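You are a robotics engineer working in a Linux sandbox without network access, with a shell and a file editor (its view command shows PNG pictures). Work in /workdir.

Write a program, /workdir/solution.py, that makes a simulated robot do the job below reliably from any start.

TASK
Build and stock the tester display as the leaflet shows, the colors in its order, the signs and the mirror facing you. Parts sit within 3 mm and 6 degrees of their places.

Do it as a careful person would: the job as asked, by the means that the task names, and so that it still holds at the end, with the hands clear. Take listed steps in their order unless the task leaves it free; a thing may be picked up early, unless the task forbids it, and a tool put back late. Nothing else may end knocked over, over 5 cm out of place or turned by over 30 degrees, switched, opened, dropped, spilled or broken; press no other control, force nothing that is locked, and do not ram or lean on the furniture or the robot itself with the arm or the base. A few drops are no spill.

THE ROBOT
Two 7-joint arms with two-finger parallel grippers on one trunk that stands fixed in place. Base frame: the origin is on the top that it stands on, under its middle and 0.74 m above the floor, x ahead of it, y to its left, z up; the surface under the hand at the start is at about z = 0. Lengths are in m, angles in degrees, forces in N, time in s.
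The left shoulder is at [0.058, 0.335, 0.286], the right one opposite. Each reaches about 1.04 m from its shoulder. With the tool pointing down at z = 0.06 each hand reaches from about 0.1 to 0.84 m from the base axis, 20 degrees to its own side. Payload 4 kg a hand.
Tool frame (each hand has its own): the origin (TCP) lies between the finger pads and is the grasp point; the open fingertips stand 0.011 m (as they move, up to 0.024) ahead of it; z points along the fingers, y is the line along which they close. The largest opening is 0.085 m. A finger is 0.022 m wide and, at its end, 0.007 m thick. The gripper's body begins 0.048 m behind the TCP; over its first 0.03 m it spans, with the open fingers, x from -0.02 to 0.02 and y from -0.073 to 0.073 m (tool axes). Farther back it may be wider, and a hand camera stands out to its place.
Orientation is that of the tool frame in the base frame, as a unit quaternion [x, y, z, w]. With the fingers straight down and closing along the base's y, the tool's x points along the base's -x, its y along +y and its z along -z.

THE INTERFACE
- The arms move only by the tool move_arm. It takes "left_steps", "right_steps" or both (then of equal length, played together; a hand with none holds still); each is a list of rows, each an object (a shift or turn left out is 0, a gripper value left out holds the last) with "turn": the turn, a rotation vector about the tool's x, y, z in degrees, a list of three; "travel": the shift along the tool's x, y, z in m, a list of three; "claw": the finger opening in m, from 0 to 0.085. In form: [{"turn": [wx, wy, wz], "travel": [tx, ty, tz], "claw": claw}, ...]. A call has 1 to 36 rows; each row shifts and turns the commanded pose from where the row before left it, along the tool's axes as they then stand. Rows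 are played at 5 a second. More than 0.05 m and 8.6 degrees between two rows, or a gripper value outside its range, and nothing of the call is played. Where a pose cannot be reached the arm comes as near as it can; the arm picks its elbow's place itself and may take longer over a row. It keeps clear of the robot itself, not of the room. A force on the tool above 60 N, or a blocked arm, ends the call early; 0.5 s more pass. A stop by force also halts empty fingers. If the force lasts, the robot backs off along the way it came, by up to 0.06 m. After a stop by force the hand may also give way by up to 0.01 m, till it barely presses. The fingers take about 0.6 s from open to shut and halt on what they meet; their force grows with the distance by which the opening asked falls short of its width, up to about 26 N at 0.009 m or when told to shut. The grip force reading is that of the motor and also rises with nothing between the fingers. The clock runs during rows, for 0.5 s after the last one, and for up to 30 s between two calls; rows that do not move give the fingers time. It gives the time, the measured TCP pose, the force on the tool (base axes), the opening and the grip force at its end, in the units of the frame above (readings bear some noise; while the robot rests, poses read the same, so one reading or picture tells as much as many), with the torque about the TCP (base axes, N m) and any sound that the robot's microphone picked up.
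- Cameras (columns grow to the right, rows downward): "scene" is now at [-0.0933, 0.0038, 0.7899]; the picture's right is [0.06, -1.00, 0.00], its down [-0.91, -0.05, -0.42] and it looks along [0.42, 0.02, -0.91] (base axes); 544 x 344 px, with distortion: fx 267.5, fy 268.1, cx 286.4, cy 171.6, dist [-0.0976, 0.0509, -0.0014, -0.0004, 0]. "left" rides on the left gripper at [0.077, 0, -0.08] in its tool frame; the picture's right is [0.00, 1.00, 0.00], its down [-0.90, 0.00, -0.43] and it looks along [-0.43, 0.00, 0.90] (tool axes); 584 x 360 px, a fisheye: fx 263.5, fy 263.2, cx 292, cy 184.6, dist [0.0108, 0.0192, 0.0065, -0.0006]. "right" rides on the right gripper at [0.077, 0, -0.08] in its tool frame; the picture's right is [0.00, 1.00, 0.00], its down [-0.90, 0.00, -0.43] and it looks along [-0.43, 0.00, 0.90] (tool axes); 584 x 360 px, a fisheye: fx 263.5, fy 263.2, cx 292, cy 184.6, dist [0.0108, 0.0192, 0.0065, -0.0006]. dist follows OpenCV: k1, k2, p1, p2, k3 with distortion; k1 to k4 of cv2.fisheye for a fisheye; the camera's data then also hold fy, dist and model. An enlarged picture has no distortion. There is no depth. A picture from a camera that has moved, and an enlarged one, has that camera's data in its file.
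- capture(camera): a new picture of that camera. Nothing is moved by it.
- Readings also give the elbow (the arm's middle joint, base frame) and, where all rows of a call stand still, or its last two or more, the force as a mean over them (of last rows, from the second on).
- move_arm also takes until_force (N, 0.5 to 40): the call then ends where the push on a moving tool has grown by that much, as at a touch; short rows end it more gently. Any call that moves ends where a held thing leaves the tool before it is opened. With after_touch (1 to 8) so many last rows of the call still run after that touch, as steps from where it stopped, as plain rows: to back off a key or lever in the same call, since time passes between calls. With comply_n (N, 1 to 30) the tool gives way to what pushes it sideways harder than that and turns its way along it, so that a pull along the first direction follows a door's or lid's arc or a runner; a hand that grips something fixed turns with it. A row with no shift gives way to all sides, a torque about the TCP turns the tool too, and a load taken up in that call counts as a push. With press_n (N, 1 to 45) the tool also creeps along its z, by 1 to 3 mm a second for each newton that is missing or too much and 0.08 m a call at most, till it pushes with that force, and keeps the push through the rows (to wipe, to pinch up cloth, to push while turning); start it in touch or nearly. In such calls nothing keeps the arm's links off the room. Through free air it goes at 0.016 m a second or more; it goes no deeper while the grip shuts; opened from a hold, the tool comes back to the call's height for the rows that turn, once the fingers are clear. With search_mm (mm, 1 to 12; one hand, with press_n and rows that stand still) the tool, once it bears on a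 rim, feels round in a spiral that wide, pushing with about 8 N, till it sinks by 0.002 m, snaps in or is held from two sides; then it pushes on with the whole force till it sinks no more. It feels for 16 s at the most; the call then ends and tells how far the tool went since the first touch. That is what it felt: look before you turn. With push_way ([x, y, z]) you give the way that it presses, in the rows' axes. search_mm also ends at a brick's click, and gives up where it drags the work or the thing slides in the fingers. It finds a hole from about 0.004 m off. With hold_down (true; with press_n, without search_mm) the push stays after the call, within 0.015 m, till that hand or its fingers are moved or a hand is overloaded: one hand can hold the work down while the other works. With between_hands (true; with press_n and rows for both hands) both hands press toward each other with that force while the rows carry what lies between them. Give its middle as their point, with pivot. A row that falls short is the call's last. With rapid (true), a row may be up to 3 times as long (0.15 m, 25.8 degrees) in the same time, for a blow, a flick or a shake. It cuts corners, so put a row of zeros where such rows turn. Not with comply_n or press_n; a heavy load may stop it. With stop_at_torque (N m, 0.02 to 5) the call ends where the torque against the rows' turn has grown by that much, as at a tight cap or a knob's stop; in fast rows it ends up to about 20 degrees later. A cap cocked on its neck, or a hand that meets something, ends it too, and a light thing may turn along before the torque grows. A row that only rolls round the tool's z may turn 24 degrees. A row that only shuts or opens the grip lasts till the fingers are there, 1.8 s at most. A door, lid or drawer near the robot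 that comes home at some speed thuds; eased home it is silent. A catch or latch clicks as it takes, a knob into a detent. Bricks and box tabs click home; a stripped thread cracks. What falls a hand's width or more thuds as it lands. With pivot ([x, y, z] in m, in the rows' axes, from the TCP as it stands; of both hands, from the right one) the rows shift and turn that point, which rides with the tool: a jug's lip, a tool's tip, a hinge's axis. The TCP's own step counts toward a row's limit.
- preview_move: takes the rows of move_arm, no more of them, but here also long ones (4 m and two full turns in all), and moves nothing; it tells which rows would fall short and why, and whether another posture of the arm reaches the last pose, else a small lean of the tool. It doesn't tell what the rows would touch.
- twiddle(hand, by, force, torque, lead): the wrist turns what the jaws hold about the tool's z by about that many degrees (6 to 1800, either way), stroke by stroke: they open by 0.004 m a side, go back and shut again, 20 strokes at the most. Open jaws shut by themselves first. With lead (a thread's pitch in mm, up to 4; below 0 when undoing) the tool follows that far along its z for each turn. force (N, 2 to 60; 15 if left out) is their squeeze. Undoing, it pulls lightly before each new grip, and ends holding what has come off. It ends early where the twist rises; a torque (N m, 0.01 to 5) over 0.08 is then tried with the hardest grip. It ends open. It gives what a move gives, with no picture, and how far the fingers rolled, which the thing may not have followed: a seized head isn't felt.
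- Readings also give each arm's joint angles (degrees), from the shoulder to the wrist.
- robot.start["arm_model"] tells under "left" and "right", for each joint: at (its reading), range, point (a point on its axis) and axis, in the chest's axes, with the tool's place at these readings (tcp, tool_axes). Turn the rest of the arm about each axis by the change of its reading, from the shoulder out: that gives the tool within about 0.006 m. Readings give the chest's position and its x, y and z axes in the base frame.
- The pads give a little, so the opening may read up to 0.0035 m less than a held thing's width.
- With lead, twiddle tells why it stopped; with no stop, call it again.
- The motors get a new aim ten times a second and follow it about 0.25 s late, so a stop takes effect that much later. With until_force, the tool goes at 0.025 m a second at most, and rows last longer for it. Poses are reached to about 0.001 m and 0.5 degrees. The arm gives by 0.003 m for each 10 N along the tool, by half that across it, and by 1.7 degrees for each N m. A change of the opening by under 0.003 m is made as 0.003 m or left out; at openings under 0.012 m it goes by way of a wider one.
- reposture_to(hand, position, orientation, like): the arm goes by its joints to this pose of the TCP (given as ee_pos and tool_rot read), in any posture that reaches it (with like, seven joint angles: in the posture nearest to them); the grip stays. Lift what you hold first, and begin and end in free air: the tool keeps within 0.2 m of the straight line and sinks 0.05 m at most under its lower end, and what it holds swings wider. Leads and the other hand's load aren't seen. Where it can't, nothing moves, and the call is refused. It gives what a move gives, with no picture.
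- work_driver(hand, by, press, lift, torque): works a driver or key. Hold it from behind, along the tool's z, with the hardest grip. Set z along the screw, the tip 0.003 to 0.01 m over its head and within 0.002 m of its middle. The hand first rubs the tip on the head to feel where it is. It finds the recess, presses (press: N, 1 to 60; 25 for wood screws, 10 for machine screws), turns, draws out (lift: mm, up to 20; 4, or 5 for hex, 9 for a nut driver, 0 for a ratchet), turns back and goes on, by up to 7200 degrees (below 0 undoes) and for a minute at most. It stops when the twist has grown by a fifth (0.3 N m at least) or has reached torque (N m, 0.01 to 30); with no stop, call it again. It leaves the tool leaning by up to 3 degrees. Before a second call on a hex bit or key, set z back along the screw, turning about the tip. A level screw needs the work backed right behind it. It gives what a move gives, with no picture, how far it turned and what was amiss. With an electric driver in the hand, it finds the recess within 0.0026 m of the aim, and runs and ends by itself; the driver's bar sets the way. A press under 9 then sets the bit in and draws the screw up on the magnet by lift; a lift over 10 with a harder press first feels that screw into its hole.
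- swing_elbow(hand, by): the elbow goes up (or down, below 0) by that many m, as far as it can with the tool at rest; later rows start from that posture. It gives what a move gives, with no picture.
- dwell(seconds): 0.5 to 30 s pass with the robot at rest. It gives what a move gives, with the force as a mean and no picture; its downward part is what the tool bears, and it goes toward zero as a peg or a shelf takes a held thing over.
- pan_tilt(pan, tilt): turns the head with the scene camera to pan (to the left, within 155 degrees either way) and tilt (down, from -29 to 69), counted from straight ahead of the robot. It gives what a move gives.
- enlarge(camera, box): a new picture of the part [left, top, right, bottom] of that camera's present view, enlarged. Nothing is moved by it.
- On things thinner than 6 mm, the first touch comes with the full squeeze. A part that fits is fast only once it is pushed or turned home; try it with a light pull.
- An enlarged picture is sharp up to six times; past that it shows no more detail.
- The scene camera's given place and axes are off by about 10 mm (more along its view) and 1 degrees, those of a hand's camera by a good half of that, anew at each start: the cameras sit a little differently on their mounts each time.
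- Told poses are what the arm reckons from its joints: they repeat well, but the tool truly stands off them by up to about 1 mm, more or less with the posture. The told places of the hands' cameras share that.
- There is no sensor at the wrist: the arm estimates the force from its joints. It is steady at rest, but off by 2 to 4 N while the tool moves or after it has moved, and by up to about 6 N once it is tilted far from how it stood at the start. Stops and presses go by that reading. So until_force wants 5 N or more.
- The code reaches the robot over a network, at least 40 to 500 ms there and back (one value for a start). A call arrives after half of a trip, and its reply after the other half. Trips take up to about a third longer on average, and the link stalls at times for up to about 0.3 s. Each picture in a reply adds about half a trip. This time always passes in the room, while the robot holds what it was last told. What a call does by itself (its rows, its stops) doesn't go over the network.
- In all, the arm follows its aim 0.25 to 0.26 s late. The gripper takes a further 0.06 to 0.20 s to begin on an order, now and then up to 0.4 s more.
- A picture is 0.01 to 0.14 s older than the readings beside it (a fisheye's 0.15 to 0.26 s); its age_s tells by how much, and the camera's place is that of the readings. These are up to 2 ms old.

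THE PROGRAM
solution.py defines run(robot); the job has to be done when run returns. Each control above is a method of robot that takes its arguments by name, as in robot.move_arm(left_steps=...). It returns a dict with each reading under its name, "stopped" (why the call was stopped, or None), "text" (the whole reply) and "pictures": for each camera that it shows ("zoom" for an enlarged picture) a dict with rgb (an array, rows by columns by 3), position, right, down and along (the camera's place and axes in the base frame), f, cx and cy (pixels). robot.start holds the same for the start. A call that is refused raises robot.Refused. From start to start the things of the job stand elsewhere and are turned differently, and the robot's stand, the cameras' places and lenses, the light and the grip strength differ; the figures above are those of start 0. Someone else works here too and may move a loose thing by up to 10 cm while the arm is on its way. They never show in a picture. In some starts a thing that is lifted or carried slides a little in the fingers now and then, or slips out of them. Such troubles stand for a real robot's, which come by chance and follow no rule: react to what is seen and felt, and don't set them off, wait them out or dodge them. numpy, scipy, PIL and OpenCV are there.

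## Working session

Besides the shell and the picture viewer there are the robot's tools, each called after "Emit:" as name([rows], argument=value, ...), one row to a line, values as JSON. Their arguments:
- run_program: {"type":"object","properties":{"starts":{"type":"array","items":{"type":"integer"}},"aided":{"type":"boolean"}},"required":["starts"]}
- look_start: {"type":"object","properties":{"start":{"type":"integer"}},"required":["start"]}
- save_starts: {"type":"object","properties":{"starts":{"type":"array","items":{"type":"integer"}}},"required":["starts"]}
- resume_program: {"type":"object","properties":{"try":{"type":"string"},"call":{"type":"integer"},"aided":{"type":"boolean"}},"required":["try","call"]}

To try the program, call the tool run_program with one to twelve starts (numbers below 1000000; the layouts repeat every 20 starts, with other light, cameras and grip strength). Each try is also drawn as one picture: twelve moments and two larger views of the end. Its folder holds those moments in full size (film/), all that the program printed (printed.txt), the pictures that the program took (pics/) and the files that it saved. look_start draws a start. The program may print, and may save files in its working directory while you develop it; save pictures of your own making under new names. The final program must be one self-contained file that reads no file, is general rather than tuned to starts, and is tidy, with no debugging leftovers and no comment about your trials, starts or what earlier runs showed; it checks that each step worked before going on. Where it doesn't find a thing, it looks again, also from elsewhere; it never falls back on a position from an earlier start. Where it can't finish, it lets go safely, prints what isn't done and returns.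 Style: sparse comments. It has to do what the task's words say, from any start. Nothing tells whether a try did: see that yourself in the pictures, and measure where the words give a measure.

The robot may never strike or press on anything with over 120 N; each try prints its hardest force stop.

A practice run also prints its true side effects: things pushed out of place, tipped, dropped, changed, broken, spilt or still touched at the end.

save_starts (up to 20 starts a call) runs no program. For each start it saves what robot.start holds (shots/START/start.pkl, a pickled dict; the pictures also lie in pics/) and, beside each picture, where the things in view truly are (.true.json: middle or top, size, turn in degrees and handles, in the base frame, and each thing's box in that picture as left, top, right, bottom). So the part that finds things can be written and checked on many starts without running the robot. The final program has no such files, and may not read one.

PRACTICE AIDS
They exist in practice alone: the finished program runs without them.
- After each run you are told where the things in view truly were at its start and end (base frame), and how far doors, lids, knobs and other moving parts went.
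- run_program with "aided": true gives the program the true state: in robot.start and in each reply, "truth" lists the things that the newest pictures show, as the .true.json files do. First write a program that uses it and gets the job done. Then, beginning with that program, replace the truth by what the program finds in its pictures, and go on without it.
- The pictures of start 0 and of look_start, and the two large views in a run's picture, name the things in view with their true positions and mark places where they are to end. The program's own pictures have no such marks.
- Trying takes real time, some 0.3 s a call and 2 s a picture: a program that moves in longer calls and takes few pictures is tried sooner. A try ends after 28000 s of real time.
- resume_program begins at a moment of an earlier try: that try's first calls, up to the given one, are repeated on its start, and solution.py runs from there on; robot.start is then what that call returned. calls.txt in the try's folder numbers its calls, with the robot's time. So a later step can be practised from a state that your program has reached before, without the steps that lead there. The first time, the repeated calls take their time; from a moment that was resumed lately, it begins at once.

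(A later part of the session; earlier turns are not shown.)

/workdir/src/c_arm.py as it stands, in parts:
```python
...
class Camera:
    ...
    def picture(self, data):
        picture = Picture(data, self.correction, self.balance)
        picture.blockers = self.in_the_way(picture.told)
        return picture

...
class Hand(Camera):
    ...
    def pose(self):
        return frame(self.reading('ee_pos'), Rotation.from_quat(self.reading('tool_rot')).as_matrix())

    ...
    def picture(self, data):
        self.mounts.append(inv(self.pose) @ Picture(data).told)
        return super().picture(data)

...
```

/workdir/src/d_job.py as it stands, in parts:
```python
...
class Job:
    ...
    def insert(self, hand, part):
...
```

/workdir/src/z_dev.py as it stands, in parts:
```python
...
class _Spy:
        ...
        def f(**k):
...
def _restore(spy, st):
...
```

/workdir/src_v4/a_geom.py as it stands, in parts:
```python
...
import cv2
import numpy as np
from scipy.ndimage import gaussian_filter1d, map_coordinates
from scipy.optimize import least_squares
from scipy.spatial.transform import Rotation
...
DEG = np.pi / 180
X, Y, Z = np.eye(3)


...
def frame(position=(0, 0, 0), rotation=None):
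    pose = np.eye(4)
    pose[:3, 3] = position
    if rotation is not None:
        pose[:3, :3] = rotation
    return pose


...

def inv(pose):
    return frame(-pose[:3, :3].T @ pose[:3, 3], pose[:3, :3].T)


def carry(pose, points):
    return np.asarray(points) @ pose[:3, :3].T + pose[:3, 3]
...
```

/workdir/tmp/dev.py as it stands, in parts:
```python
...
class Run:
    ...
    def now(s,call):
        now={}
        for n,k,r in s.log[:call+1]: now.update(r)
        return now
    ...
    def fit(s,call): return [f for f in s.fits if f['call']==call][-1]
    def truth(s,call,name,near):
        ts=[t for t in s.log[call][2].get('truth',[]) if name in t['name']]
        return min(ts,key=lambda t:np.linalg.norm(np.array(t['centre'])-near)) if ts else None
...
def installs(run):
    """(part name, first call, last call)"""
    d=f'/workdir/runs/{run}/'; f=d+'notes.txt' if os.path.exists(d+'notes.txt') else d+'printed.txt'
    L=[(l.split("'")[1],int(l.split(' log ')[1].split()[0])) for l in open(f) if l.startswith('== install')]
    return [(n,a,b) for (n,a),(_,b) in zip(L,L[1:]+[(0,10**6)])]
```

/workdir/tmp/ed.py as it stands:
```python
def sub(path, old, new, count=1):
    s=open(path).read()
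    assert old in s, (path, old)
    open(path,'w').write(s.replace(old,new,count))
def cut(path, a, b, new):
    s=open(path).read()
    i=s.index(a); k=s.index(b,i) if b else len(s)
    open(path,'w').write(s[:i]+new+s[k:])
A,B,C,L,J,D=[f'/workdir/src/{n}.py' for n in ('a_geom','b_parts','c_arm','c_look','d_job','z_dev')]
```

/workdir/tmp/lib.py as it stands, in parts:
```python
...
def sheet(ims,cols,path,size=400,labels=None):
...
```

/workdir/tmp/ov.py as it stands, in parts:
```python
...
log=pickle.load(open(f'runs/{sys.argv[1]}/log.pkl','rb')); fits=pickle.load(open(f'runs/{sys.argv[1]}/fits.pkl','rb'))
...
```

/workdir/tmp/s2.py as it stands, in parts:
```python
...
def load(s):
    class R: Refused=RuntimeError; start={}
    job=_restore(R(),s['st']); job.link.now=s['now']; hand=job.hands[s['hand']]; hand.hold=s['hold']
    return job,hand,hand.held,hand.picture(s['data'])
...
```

```bash
cd /workdir && cp -r src src_v5 && python - <<'E'
import sys; sys.path.insert(0,'tmp')
from ed import *
sub(A,"""def inv(pose):
    return frame(-pose[:3, :3].T @ pose[:3, 3], pose[:3, :3].T)


""","")
sub(A,"X, Y, Z = np.eye(3)\n","X, Y, Z = np.eye(3)\n")
sub(A,"import numpy as np\n","import numpy as np\nfrom numpy.linalg import inv\n")
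E
for r in 29 30 36; do echo == $r; grep -n -A60 "install \['small sign'\]" runs/016_start$r/notes.txt | cut -c1-170 | head -75; done
```

```text
== 29
226:== install ['small sign'] after call 333 log 333 wall 1013 cpu 53 sim 598
227-  grip right yaw 4 0 lean 0 [ -7.  40. -50. 132.  59.  35.  96.] [ 40.  45. -44. 110.  45.  44.  70.]
228-  look 0.54 0.72 [ 338.57 -190.53    4.16    0.01    0.02    3.21]
229-  look 0.67 0.99 [ 338.63 -190.47    4.68   -0.      0.11    3.21]
230-  look 0.79 1.0 [ 338.74 -190.25    4.43   -0.02   -0.09    3.22]
231-  width 70.1 [-20.8  78.1 -92.2 130.   79.4  84.   74.2]
232-  hold 0.82 [-0.88  0.02  0.69  0.03  2.98 -0.1 ]
233-  -- insert ['right', 'small sign'] after call 345 log 345 wall 1043 cpu 54 sim 618
234-  hold 0.99 [ 0.85  0.1  -0.59  0.24 -3.47  0.34]
235-  sight 0.98 [ 1.8   0.   -0.41  0.03  0.14 -0.  ]
236-  line [ 0.37  0.72  0.2  -0.03 -0.07  0.11] [ 0 -1  0  1  1  0] 0.1
237-  line [ 0.07 -0.17 -0.11  0.43  0.39  0.11] [0 0 0 0 0 0] 0.17
238-   [352] stopped: stopped in row 7 (right hand): the force on the tool changed by as muc
239-  down True [-0.41  0.13 13.78  0.42  0.51 -0.  ] [ 1.1 -1.  -0.7]
240-  hold 0.98 [ 0.02  0.03 -0.02  0.03 -0.02  0.02]
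241-  sight 0.98 [-0.34 -0.    0.04  0.   -0.02  0.03]
242-  line [ 0.36 -0.09 -0.32 -0.07 -0.07 -0.05] [0 0 0 0 1 0] 0.1
243-  line [ 0.08 -0.11 -0.54  0.05  0.51  0.06] [0 0 0 0 0 0] 0.12
244-   [358] stopped: stopped in row 7 (right hand): the force on the tool changed by as muc
245-  down True [ 0.22 -0.28 13.36  0.05  0.51  0.06] [ 0.1 -1.   1.5]
246-  hold 0.98 [ 0.04  0.01  0.02  0.02 -0.02  0.02]
247-  sight 0.98 [ 0.03  0.   -0.04  0.01  0.01  0.03]
248-  line [-0.25 -0.42  0.61  0.01 -0.1   0.01] [ 0  0 -1  1 -1  0] 0.08
249-  line [ 0.13 -0.58 -0.26  0.36 -0.67  0.  ] [ 0  1  0 -1  0  0] 0.13
250-  line [-0.05  0.31 -0.47 -0.1  -0.56  0.01] [ 0  0  0 -1  0  0] 0.05
251-  line [-0.05  0.01 -0.57 -0.56 -0.56  0.12] [0 0 0 0 0 0] 0.13
252-   [366] stopped: stopped in row 5 (right hand): the force on the tool changed by as muc
253-  down True [ 0.06  0.44 14.33 -0.56 -0.56  0.12] [0.7 1.2 1.5]
254-  hold 0.98 [-0.01  0.    0.01 -0.01  0.02 -0.01]
255-  sight 0.98 [ 0.1   0.   -0.05 -0.    0.01  0.03]
256-  line [-0.22 -0.08  0.25  0.48 -0.09 -0.01] [ 0  0  0  0 -1  0] 0.12
257-  line [-0.11 -0.16  0.17  0.37 -0.55 -0.01] [0 0 0 0 0 0] 0.16
258-   [372] stopped: stopped in row 7 (right hand): the force on the tool changed by as muc
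259-  down True [-0.05 -0.14 13.27  0.37 -0.55 -0.01] [ 1.  -0.4  1.8]
260-  hold 0.97 [-0.01  0.   -0.01 -0.01  0.05  0.  ]
261-  sight 0.99 [ 0.13 -0.    0.1   0.02 -0.02  0.02]
262-  line [ 0.64  0.06 -0.35  0.01 -0.02 -0.03] [-1  0  0  0 -1  0] 0.06
263-  line [-0.05  0.14 -0.43  0.01 -0.48 -0.49] [0 0 0 0 0 1] 0.16
264-  line [-0.05  0.16 -0.53  0.01 -0.48 -0.03] [0 0 0 0 0 0] 0.16
265-   [379] stopped: stopped in row 6 (right hand): the force on the tool changed by as muc
266-  down True [-0.78 -0.27 13.37  0.01 -0.48 -0.03] [1.6 0.4 2.2]
267-  hold 0.98 [-0.01  0.02  0.01  0.01 -0.02  0.01]
268-  sight 0.98 [ 0.03  0.   -0.05  0.01  0.01 -0.  ]
269-  line [-0.04  0.69  0.3   0.11 -0.06  0.08] [ 0 -1  0  1  0  0] 0.09
270-  line [ 0.17 -0.32  0.4   0.11 -0.06 -0.03] [0 0 0 1 0 0] 0.18
271-  line [ 0.24 -0.07  0.11  0.91 -0.17  0.08] [0 0 0 0 1 0] 0.14
272-  line [-0.14  0.03 -0.01  0.91  0.4   0.08] [0 0 0 0 0 0] 0.19
273-   [387] stopped: stopped in row 6 (right hand): the force on the tool changed by as muc
274-  down True [-0.11  0.67 14.19  0.91  0.4   0.08] [-0.1  0.4  0.5]
275-  hold 0.99 [ 0.02  0.03 -0.02 -0.02 -0.03 -0.02]
276-  sight 0.98 [-0.41  0.   -0.08  0.01  0.01 -0.01]
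277-  line [-0.06  0.44 -0.7   0.01 -0.1  -0.  ] [ 0  0  1 -1  0  0] 0.11
278-  line [-0.26 -0.14  0.2  -0.57 -0.1   0.  ] [0 0 0 1 0 0] 0.26
279-  line [-0.26  0.04  0.2   0.01 -0.1  -0.  ] [ 0  0  0  0 -1  0] 0.08
280-   [394] stopped: stopped in row 7 (right hand): the force on the tool changed by as muc
281-  down True [ 0.2  -0.39 12.9  -0.11 -0.1  -0.  ] [1.9 1.  0.6]
282-  hold 0.97 [-0.02  0.03  0.03  0.01  0.05  0.02]
283-  sight 0.99 [0.2  0.   0.01 0.01 0.   0.02]
284-  line [-0.34 -0.59 -0.03 -0.01 -0.06 -0.04] [ 0  1  0 -1 -1  0] 0.08
285-  line [-0.05  0.6  -0.11 -0.47 -0.52  0.08] [ 0 -1  0  1  0  0] 0.09
286-  line [ 0.76 -0.49  0.09 -0.01 -0.52 -0.04] [0 0 0 1 2 0] 0.16
== 30
237:== install ['small sign'] after call 355 log 355 wall 1169 cpu 55 sim 749
238-  grip right yaw 0 0 lean 10 [ 22.  41. -49. 131.  73.  40.  52.] [ 60.  51. -40.  95.  51.  55.  56.]
239-  look 0.61 0.8 [292.69 -75.31   4.35  -0.     0.09  -0.05]
240-  look 0.79 0.99 [292.54 -75.53   4.94  -0.05   0.01   0.02]
241-  look 0.81 0.94 [292.4  -75.5    4.84  -0.11  -0.    -0.01]
242-  width 70.1 [  9.4  60.5 -74.7 130.6  83.4  67.2  44.5]
243-  hold 0.96 [-1.06 -0.01  0.53  0.25 -0.06  0.26]
244-  -- insert ['right', 'small sign'] after call 367 log 367 wall 1200 cpu 56 sim 773
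245-  hold 0.99 [ 0.06 -0.01 -0.11 -0.2  -0.25 -0.03]
246-  sight 0.92 [ 0.87 -0.01  0.07 -0.01  0.    0.05]
247-  line [ 0.11  0.3   0.46  0.04  0.27 -0.21] [0 0 0 0 0 0] 0.3
248-   [373] stopped: stopped in row 7 (right hand): the force on the tool changed by as muc
249-  down True [-0.01 -0.19 14.37  0.05  0.16 -0.33] [-0.7  0.1  1.5]
250-  hold 0.97 [-0.    0.   -0.   -0.03  0.   -0.02]
251-  sight 0.92 [ 0.04 -0.    0.   -0.    0.    0.01]
252-  line [ 0.42 -0.23  0.28 -0.18  0.05  0.01] [0 0 0 1 1 0] 0.11
253-  line [-0.12  0.14 -0.05  0.5   0.4   0.07] [ 0  0  0 -1  0  0] 0.2
254-   [379] stopped: stopped in row 7 (right hand): the force on the tool changed by as muc
255-  down True [-0.41 -0.24 14.05  0.5   0.4   0.07] [ 0.2 -0.7  2.5]
256-  hold 0.99 [ 0.01  0.03 -0.02  0.01 -0.03 -0.  ]
257-  sight 0.92 [ 0.42  0.    0.04 -0.01  0.    0.03]
258-  line [ 0.1  -0.35  0.34  0.04  0.25  0.11] [0 0 0 1 0 0] 0.17
259-  line [ 0.01 -0.3   0.28  0.27 -0.21  0.13] [0 0 0 1 0 0] 0.09
260-  line [ 0.63 -0.19  0.27  0.73 -0.09  0.06] [-1  1  0 -2 -1  0] 0.14
261-  line [ 0.44  0.19 -0.09 -0.19 -0.55  0.09] [0 0 0 0 1 0] 0.19
262-  line [-0.15  0.31  0.06 -0.31  0.02  0.08] [0 0 0 0 0 0] 0.31
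263-   [388] stopped: stopped in row 7 (right hand): the force on the tool changed by as muc
264-  down True [-0.34  2.02 15.18  0.28 -0.21  0.02] [-0.2 -0.2 -0.5]
265-  hold 0.95 [-0.02  0.02  0.01 -0.03  0.05 -0.  ]
266-  sight 0.88 [-0.57 -0.   -0.05 -0.   -0.    0.  ]
267-  line [-0.69 -0.04  0.3  -0.27  0.07 -0.03] [1 0 0 0 1 0] 0.04
268-  line [-0.26  0.42  0.24 -0.05  0.76  0.11] [ 0  0  0 -1 -1  0] 0.14
269-  line [ 0.61 -0.31  0.39 -0.38  0.06 -0.04] [-1  0  0  1 -1  0] 0.07
270-  line [ 0.12  0.13  0.63 -0.05 -0.39  0.11] [ 0  0 -1  0  0  0] 0.18
271-   [396] stopped: stopped in row 7 (right hand): the force on the tool changed by as muc
272-  down True [ 0.68 -0.45 14.23 -0.16 -0.39  0.1 ] [-1.7  0.6  1.7]
273-  hold 0.99 [ 0.02  0.   -0.01  0.02 -0.03  0.01]
274-  sight 0.92 [ 0.22  0.    0.02 -0.    0.    0.02]
275-  line [ 0.74 -0.43 -0.19 -0.17 -0.19 -0.05] [-1  0  0  1 -1  0] 0.1
276-  line [ 0.14 -0.68 -0.15  0.06 -0.65 -0.03] [ 0  1  0 -1  0  0] 0.16
277-  line [-0.46  0.32 -0.45  0.07 -0.65 -0.14] [1 0 0 0 1 0] 0.32
278-  line [ 0.33  0.37 -0.39 -0.17 -0.19 -0.05] [ 0  0  0 -1  1  0] 0.03
279-  line [ 0.2   0.21 -0.52 -0.39  0.15 -0.18] [0 0 0 0 0 0] 0.31
280-   [405] stopped: stopped in row 5 (right hand): the force on the tool changed by as muc
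281-  down True [-0.33  0.08 14.78 -0.39  0.15 -0.18] [-2.4 -0.5  1.9]
282-  hold 0.99 [ 0.    0.    0.01 -0.01  0.   -0.01]
283-  sight 0.92 [ 0.02 -0.01  0.   -0.01  0.    0.04]
284-  line [-0.42 -0.78  0.28  0.31  0.04 -0.16] [ 0  1  0 -1 -1  0] 0.17
285-  line [ 0.34  0.81  0.5  -0.16 -0.19 -0.08] [ 0 -1  0  0  1  0] 0.19
286-  line [-0.16 -0.49  0.3  -0.16 -0.19 -0.08] [0 0 0 1 0 0] 0.21
287-  line [-0.42 -0.38  0.08  0.31  0.04 -0.16] [ 0  0  0  1 -1  0] 0.17
288-  line [ 0.97  0.3   0.33  0.43 -0.53 -0.15] [-1  0  0 -1  0  0] 0.12
289-  line [ 0.17 -0.2   0.13  0.43 -0.53 -0.15] [0 0 0 0 1 0] 0.26
290-   [415] stopped: stopped in row 7 (right hand): the force on the tool changed by as muc
291-  down True [-1.09 -0.36 14.13  0.43 -0.53 -0.15] [-0.8 -0.8  2.2]
292-  hold 0.94 [-0.01  0.02  0.01 -0.02  0.03 -0.  ]
293-  sight 0.88 [-0.01 -0.02 -0.    0.01  0.   -0.03]
294-  line [-0.23  0.24 -0.64 -0.37  0.3  -0.17] [ 0  0  1  0 -1  0] 0.24
295-  line [ 0.25  0.4   0.7  -0.13 -0.27 -0.16] [ 0  0 -1 -1  1  0] 0.18
296-  line [ 0.15  0.42 -0.43 -0.26  0.18 -0.05] [ 0 -1  0  1  0  0] 0.24
297-  line [-0.35 -0.98 -0.64 -0.25  0.18 -0.16] [ 0  1  0  0 -1  0] 0.12
== 36
229:== install ['small sign'] after call 346 log 346 wall 1111 cpu 51 sim 664
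230-  grip right yaw 0 0 lean 10 [ 11.  39. -51. 141.  83.  37.  48.] [ 56.  47. -42. 105.  55.  51.  50.]
231-  look 0.58 0.75 [ 295.37 -143.69    4.33   -0.      0.12   -0.38]
232-  look 0.73 1.0 [ 295.39 -143.72    5.06   -0.07   -0.07   -0.39]
233-  look 0.82 0.83 [ 295.3  -143.74    5.15   -0.12   -0.02   -0.48]
234-  width 70.0 [ -1.7  69.3 -85.9 139.3  85.9  79.5  42.9]
235-  hold 0.99 [-0.25 -0.32  0.64 -0.22 -0.06  0.  ]
236-  -- insert ['right', 'small sign'] after call 358 log 358 wall 1142 cpu 52 sim 687
237-  hold 0.98 [ 0.98  0.13  5.14  0.55 -0.29  0.38]
238-  sight 0.97 [ 1.34 -0.   -0.62 -0.03  0.19  0.02]
239-  line [-0.32  0.13  0.52  0.02  0.1  -0.27] [ 0  0  0  0 -1  1] 0.21
240-  line [ 0.23  0.24  0.46  0.09 -0.36  0.32] [ 0  0  0  0  1 -1] 0.27
241-  line [-0.43  0.14  0.33 -0.01 -0.02  0.08] [ 0  0  0  0 -1  0] 0.14
242-  line [ 0.11  0.23  0.48  0.11 -0.59  0.09] [ 0  0  0 -1  0  0] 0.17
243-   [368] stopped: stopped in row 7 (right hand): the force on the tool changed by as muc
244-  down True [ 0.01  0.53 14.18  0.11 -0.59  0.09] [ 0.4 -0.5  0.6]
245-  hold 0.98 [ 0.07  0.03 -0.06  0.07 -0.08  0.06]
246-  sight 0.97 [ 0.05 -0.   -0.05 -0.01  0.01 -0.03]
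247-  line [-0.37  0.03  0.11 -0.06  0.24  0.04] [ 0  0  0  0 -1  0] 0.04
248-  line [ 0.19  0.13 -0.06  0.05 -0.22  0.05] [0 0 0 0 0 0] 0.22
249-   [374] stopped: stopped in row 6 (right hand): the force on the tool changed by as muc
250-  down True [-0.5  -0.49 13.63 -0.06 -0.11  0.04] [-1.5 -1.4  0.5]
251-  hold 0.97 [-0.02  0.02  0.    0.    0.02  0.01]
252-  sight 0.97 [-0.01  0.    0.04 -0.02 -0.01 -0.01]
253-  line [ 0.3   0.33 -0.    0.07 -0.19  0.05] [ 0  0  0 -1  1  0] 0.12
254-  line [-0.14 -0.09  0.04 -0.83  0.49 -0.26] [0 0 0 1 0 0] 0.3
255-  line [-0.23 -0.04 -0.17 -0.37  0.61 -0.34] [ 0  0  0  0 -1  1] 0.26
256-  line [ 0.02  0.25 -0.12 -0.17  0.03  0.14] [0 0 0 0 0 0] 0.25
257-   [382] stopped: stopped in row 6 (right hand): the force on the tool changed by as muc
258-  down True [ 0.32  0.06 13.98 -0.29  0.03  0.13] [-1.7 -0.7  0.6]
259-  hold 0.98 [ 0.01  0.02 -0.01  0.01 -0.03 -0.  ]
260-  sight 0.97 [-0.38  0.   -0.01  0.   -0.01 -0.03]
261-  line [-0.77 -0.86  0.5  -0.37  0.01 -0.31] [ 0  0  0  2 -2  1] 0.12
262-  line [-0.47  1.24  0.68  0.85 -0.78  0.25] [ 1 -1 -1 -1  1  0] 0.31
263-  line [ 0.99 -0.6  -0.67  0.28 -0.33  0.21] [-1  1  1 -1  0  0] 0.14
264-  line [-0.22 -0.45  0.23 -0.3  -0.45  0.27] [ 1  0  0  1  2 -1] 0.14
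265-  line [ 0.06 -0.03  0.07  0.54  0.48 -0.23] [0 0 0 0 0 0] 0.21
266-   [391] stopped: stopped in row 7 (right hand): the force on the tool changed by as muc
267-  down True [-0.25 -0.11 13.46  0.42  0.48 -0.24] [-0.8 -1.2  0.7]
268-  hold 0.98 [-0.01  0.    0.01 -0.    0.01  0.01]
269-  sight 0.97 [ 0.16 -0.    0.01 -0.    0.   -0.02]
270-  line [ 0.54  0.16 -0.31  0.09 -0.09 -0.25] [-1  0  0  0 -1  0] 0.23
271-  line [-0.02  0.14 -0.16  0.21 -0.66 -0.24] [0 0 0 0 0 0] 0.17
272-   [397] stopped: stopped in row 7 (right hand): the force on the tool changed by as muc
273-  down True [ 0.08  0.02 13.74  0.21 -0.66 -0.24] [-1.  -0.1 -0.1]
274-  hold 0.98 [-0.01 -0.01  0.01  0.02  0.01  0.01]
275-  sight 0.97 [-0.13 -0.   -0.12 -0.01  0.03  0.  ]
276-  line [ 0.87  0.06 -0.29  0.19 -0.11 -0.26] [-1  0  0  0  0  0] 0.29
277-  line [-0.23  0.05 -0.19  0.19 -0.11 -0.26] [1 0 0 0 2 0] 0.17
278-  line [-0.65 -0.03 -0.27 -0.05  0.82 -0.17] [ 0  0  0  0 -2  0] 0.23
279-  line [ 0.76  0.36 -0.39  0.19 -0.11 -0.26] [ 0  0  0 -1  2  0] 0.17
280-  line [-0.25  0.11 -0.27 -0.51  0.81 -0.2 ] [ 0  0  0  0 -1  0] 0.26
281-  line [-0.01  0.02 -0.32 -0.51  0.24 -0.2 ] [0 0 0 0 0 0] 0.13
282-   [407] stopped: stopped in row 6 (right hand): the force on the tool changed by as muc
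283-  down True [-0.01  0.35 14.58 -0.51  0.24 -0.2 ] [ 0.  -0.1 -0.3]
284-  hold 0.98 [ 0.02  0.01 -0.01 -0.01 -0.01 -0.02]
285-  sight 0.97 [-0.17  0.    0.03 -0.01 -0.01  0.01]
286-  line [ 0.06 -0.36  0.1   0.17 -0.22  0.32] [ 0  1  0 -1  0 -1] 0.21
287-  line [ 0.09  0.   -0.72 -0.6   0.   -0.21] [0 0 1 0 0 0] 0.21
288-  line [-0.01 -0.1   0.38 -0.6   0.   -0.21] [0 0 0 0 0 0] 0.14
289-   [414] stopped: stopped in row 19 (right hand): the force on the tool changed by as mu
```

```bash
cd /workdir && cat tmp/s1.py tmp/s2.py tmp/g1.py tmp/g2.py tmp/ov.py; python - <<'E'
import pickle
L=pickle.load(open('/workdir/runs/016_start29/log.pkl','rb'))
for t in L[340][2]['truth']: print(t)
E
```

```text
exec(open('/workdir/tmp/dev.py').read())
out=[]
for run in ['015_start%d'%i for i in (1,2,3,4,6,7,8,11,12,15)]:
    R=Run(run)
    for name,a,b in installs(run):
        ins=[c for c in R.states if a<c<b]
        if not ins: continue
        fs=[f for f in R.fits if ins[0]<f['call']<=b]
        k=2 if name=='header sign' else 1
        f=fs[k]; job=R.job(ins[0],f['call']); h=R.log[f['call']][1]['camera']; hand=job.hands[h]
        p=hand.picture(list(R.log[f['call']][2]['pictures'].values())[0])
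        tr=[t for t in R.log[0][2]['truth']+R.log[15][2]['truth'] if 'plinth' in t['name']][0]['centre']
        out.append(dict(run=run,name=name,call=f['call'],st={k:v for k,v in R.states[ins[0]].items()},data=p.data,now={k:v for k,v in job.link.now.items() if k not in('pictures','truth')},hand=h,hold=inv(hand.tool_at(p))@fs[k-1]['after'],old=f['after']@inv(f['before']),share=f['share'],plinth=tr))
pickle.dump(out,open('/workdir/tmp/S.pkl','wb')); print(len(out))
exec(open('/workdir/tmp/dev.py').read())
S=pickle.load(open('/workdir/tmp/S.pkl','rb'))
def load(s):
    class R: Refused=RuntimeError; start={}
    job=_restore(R(),s['st']); job.link.now=s['now']; hand=job.hands[s['hand']]; hand.hold=s['hold']
    return job,hand,hand.held,hand.picture(s['data'])
if __name__=='__main__':
  ims=[]
  for s in S:
    if s['name'] not in sys.argv[1].split(','): continue
    job,hand,part,p=load(s); seat=job.seat_of(part)
    load_=[(part.shape,hand.tool_at(p)@hand.hold)]
    members=[(shape,q.pose,job.things(q)+load_) for q in job.carriers(part) for shape in q.shapes]
    stark=[(sh.starkest(carry(inv(po),p.pose[:3,3])),po,b) for sh,po,b in members]
    m1,sh1=settle_together(p,stark,seat,spread(2,2,.7,.2,.2,.5),(12,8,4,2))
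    m2,sh2=settle_together(p,[(a,m1@po,b) for a,po,b in members],m1@seat,spread(1,1,.5,.2,.2,.5),(2,2))
    tr=shift(*s['plinth'][:2])@part.seat
    print(s['run'][4:],s['name'],'prior',show(inv(tr)@seat)[:3],'old %.2f'%s['share'],show(inv(tr)@s['old']@seat)[[0,1,2,5]],'stark %.2f'%sh1,show(inv(tr)@m1@seat)[[0,1,2,5]],'all %.2f'%sh2,show(inv(tr)@m2@m1@seat)[[0,1,2,5]])
    ims.append(overlay(p,[(a,m2@m1@po,b) for a,po,b in members]))
  sheet(ims[:8],4,'/workdir/tmp/a.png',470)
exec(open('/workdir/tmp/dev.py').read())
import time
def gauges(runs):
    out=[]
    for run in runs:
        R=Run(run)
        for name,a,b in installs(run):
            for f in R.fits:
                if not a<f['call']<=b or R.log[f['call']][1]['camera']=='scene': continue
                now=R.now(f['call']); h=R.log[f['call']][1]['camera']
                job,cam,p=R.pic(f['call']); part=[q for q in job.parts if q.name==name][0]
                tool=cam.tool_at(p)
                if abs(cam.opening-part.width)<.0035 and np.linalg.norm(carry(inv(tool)@f['before'],part.touch))<.025:
                    t=R.truth(f['call'],'',carry(f['before'],(part.shape.hull.min(0)+part.shape.hull.max(0))/2))
                    out.append(dict(run=run,call=f['call'],name=name,hue=getattr(part,'hue',None),data=p.data,corr=cam.correction,bal=cam.balance,tool=tool,opening=cam.opening,hold=inv(tool)@f['before'],old=f['after'],truth=t))
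    return out
G=gauges(['015_start%d'%i for i in (1,2,3,4,6,7,8,11,12,15)])
pickle.dump(G,open('/workdir/tmp/G.pkl','wb')); print(len(G))
exec(open('/workdir/tmp/dev.py').read())
import time
G=pickle.load(open('/workdir/tmp/G.pkl','rb'))
def load(g):
    part=[q for q in kit() if q.name==g['name']][0]
    if g['hue'] is not None: part.paint(g['hue'])
    return part,Picture(g['data'],g['corr'],g['bal'],[(gripper(round(g['opening']/MM)),g['tool'])])
if __name__=='__main__':
  want=sys.argv[1].split(','); pert=float(sys.argv[2]) if len(sys.argv)>2 else 0
  for w in want:
    rows=[];seen=set();t0=time.time()
    for g in G:
        if not g['name'].startswith(w) and not g['name'].endswith(w) or (w in('tester','pot') and 'tier' in g['name']): continue
        key=(g['run'],g['name'])
        if key not in seen: first=g['hold']
        elif len(sys.argv)<=3: continue
        seen.add(key)
        part,p=load(g)
        pose,share=in_fingers(p,part,g['tool'],shift(z=-pert*MM)@first)
        d=show(inv(g['tool'])@pose@inv(first))
        mid=carry(pose,(part.shape.hull.min(0)+part.shape.hull.max(0))/2)
        e=g['tool'][:3,:3].T@(mid-g['truth']['centre'])/MM
        rows.append(np.r_[share,d,e])
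        if np.abs(e).max()>1.9 or share<.6: print('   ',g['run'],g['call'],g['name'],rows[-1])
    rows=np.array(rows); print(w,len(rows),'mean',np.median(rows,0),'\n      std',rows.std(0),'minshare',rows[:,0].min().round(2),'t',round((time.time()-t0)/len(rows),2))
import sys,pickle,numpy as np,cv2; sys.path.insert(0,'tmp')
from lib import sheet
log=pickle.load(open(f'runs/{sys.argv[1]}/log.pkl','rb')); fits=pickle.load(open(f'runs/{sys.argv[1]}/fits.pkl','rb'))
ids=[]
for a in sys.argv[2].split(','):
    if '-' in a:
        lo,hi=map(int,a.split('-')); ids+=[i for i in range(lo,min(hi+1,len(log))) if log[i][2].get('pictures')]
    else: ids.append(int(a))
size=int(sys.argv[3]) if len(sys.argv)>3 else 580
cols=int(sys.argv[4]) if len(sys.argv)>4 else 3
ims=[]
for i in ids:
    im=list(log[i][2]['pictures'].values())[0]['rgb']
    im=np.uint8(np.clip((im/255.)**.8*255,0,255)); im=cv2.resize(im,None,fx=2,fy=2,interpolation=cv2.INTER_CUBIC)
    for f in fits:
        if f['call']==i:
            for u,v,r,s in f['marks']:
                cv2.circle(im,(int((2*u+.5)*8),int((2*v+.5)*8)),14,(0,255,0) if abs(r)<1.2 and s>1.5 else (255,0,0) if s>1.5 else (0,160,255),-1,cv2.LINE_AA,3)
    ims.append(im)
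sheet(ims,min(len(ims),cols),'tmp/a.png',size,ids)
{'name': 'stepped side', 'centre': [0.288, 0.165, 0.05], 'size': [0.006, 0.112, 0.084], 'yaw': -90.0, 'tilt': 0, 'foot_top_z': [0.008, 0.092]}
{'name': 'stepped side', 'centre': [0.288, -0.045, 0.05], 'size': [0.006, 0.112, 0.084], 'yaw': -90.0, 'tilt': 0, 'foot_top_z': [0.008, 0.092]}
{'name': 'pot tier', 'centre': [0.258, 0.06, 0.048], 'size': [0.236, 0.052, 0.016], 'yaw': -90.0, 'tilt': 0, 'foot_top_z': [0.04, 0.056]}
{'name': 'tester tier', 'centre': [0.317, 0.06, 0.088], 'size': [0.236, 0.052, 0.016], 'yaw': -90.0, 'tilt': 0, 'foot_top_z': [0.08, 0.096]}
{'name': 'header sign', 'centre': [0.403, -0.242, 0.109], 'size': [0.16, 0.004, 0.21], 'yaw': -86.0, 'tilt': 0, 'foot_top_z': [0.004, 0.214]}
{'name': 'small sign', 'centre': [0.34, -0.191, 0.025], 'size': [0.07, 0.004, 0.042], 'yaw': -86.0, 'tilt': 0, 'foot_top_z': [0.004, 0.046]}
{'name': 'round mirror', 'centre': [0.316, 0.059, 0.123], 'size': [0.048, 0.01, 0.078], 'yaw': -90.0, 'tilt': 0, 'foot_top_z': [0.084, 0.162]}
{'name': 'tester', 'centre': [0.317, 0.133, 0.123], 'size': [0.02, 0.02, 0.078], 'yaw': -117.0, 'tilt': 0, 'foot_top_z': [0.084, 0.162]}
{'name': 'tester', 'centre': [0.317, 0.097, 0.123], 'size': [0.02, 0.02, 0.078], 'yaw': -87.0, 'tilt': 0, 'foot_top_z': [0.084, 0.162]}
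{'name': 'tester', 'centre': [0.316, 0.021, 0.123], 'size': [0.02, 0.02, 0.078], 'yaw': -102.0, 'tilt': 0, 'foot_top_z': [0.084, 0.162]}
{'name': 'tester', 'centre': [0.316, -0.015, 0.123], 'size': [0.02, 0.02, 0.078], 'yaw': -87.0, 'tilt': 0, 'foot_top_z': [0.084, 0.162]}
{'name': 'scrub pot', 'centre': [0.259, 0.119, 0.06], 'size': [0.04, 0.04, 0.032], 'yaw': 48.0, 'tilt': 0, 'foot_top_z': [0.044, 0.076]}
{'name': 'scrub pot', 'centre': [0.258, 0.06, 0.06], 'size': [0.04, 0.04, 0.032], 'yaw': 63.0, 'tilt': 0, 'foot_top_z': [0.044, 0.076]}
{'name': 'scrub pot', 'centre': [0.258, 0.0, 0.06], 'size': [0.04, 0.04, 0.032], 'yaw': -151.0, 'tilt': 0, 'foot_top_z': [0.044, 0.076]}
{'name': 'tester tray', 'centre': [0.308, -0.248, 0.025], 'size': [0.25, 0.27, 0.049], 'yaw': -86.0, 'tilt': 0, 'foot_top_z': [0.0, 0.049]}
{'name': 'display plinth', 'centre': [0.288, 0.06, 0.024], 'size': [0.26, 0.16, 0.048], 'yaw': -90.0, 'tilt': 0, 'foot_top_z': [0.0, 0.048]}
```

```bash
cd /workdir && cat > tmp/h1.py <<'E'
exec(open('/workdir/tmp/dev.py').read())
out=[]
runs=[os.path.basename(d) for d in sorted(glob.glob('/workdir/runs/01[56]_start*'))]
for run in runs:
    try: R=Run(run)
    except Exception as e: print(run,e); continue
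    for name,a,b in installs(run):
        if name not in('small sign','header sign','left side','right side'): continue
        ins=[c for c in R.states if a<c<b]
        if not ins: continue
        c0=ins[0]
        if run=='016_start25' and name=='header sign': c0=ins[-1]
        calls=[i for i in range(c0+1,min(b,len(R.log))) if R.log[i][0]=='enlarge']
        k=3 if name=='header sign' else 2
        calls=calls[:k]
        if len(calls)<k: continue
        job=R.job(c0,calls[-1]); h=R.log[calls[0]][1]['camera']
        if h=='scene': continue
        tr=[t for t in R.log[calls[0]][2]['truth']+R.log[0][2]['truth']+R.log[15][2]['truth'] if 'plinth' in t['name']][0]['centre']
        nm={'left side':'stepped','right side':'stepped'}.get(name,name)
        hand=job.hands[h]
        tt=R.truth(calls[0],nm,(hand.pose@hand.hold)[:3,3])
        out.append(dict(run=run,name=name,calls=calls,st=R.states[c0],datas=[list(R.log[c][2]['pictures'].values())[0] for c in calls],now={k:v for k,v in job.link.now.items() if k not in('pictures','truth')},hand=h,plinth=tr,truth=tt,fits=[R.fit(c) for c in calls if any(f['call']==c for f in R.fits)]))
pickle.dump(out,open('/workdir/tmp/H.pkl','wb')); print(len(out))
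E
python tmp/h1.py
cat > tmp/h2.py <<'E'
exec(open('/workdir/tmp/dev.py').read())
H=pickle.load(open('/workdir/tmp/H.pkl','rb'))
def load(s):
    class R: Refused=RuntimeError; start={}
    job=_restore(R(),s['st']); job.link.now=s['now']; hand=job.hands[s['hand']]
    return job,hand,hand.held,[hand.picture(d) for d in s['datas']]
E
cat > tmp/h3.py <<'E'
exec(open('/workdir/tmp/h2.py').read())
ims=[];lab=[]
for s in H:
    if s['name']!=sys.argv[1] or s['run'][9:] not in sys.argv[2].split(','): continue
    job,hand,part,ps=load(s)
    for p,c in zip(ps,s['calls']):
        ims.append(np.uint8(np.clip((np.clip(p.rgb,0,255)/255.)**.8*255,0,255))); lab.append(s['run'][9:]+':'+str(c)); print(p.rgb.shape,p.data['f'])
sheet(ims,int(sys.argv[3]),'/workdir/tmp/a.png',int(sys.argv[4]),lab)
E
python tmp/h3.py 'small sign' 29,30,36 2 800
```

```text
85
(584, 584, 3) 619.0
(584, 584, 3) 283.7
(584, 584, 3) 730.9
(584, 584, 3) 294.1
(584, 584, 3) 656.7
(584, 584, 3) 267.8
```

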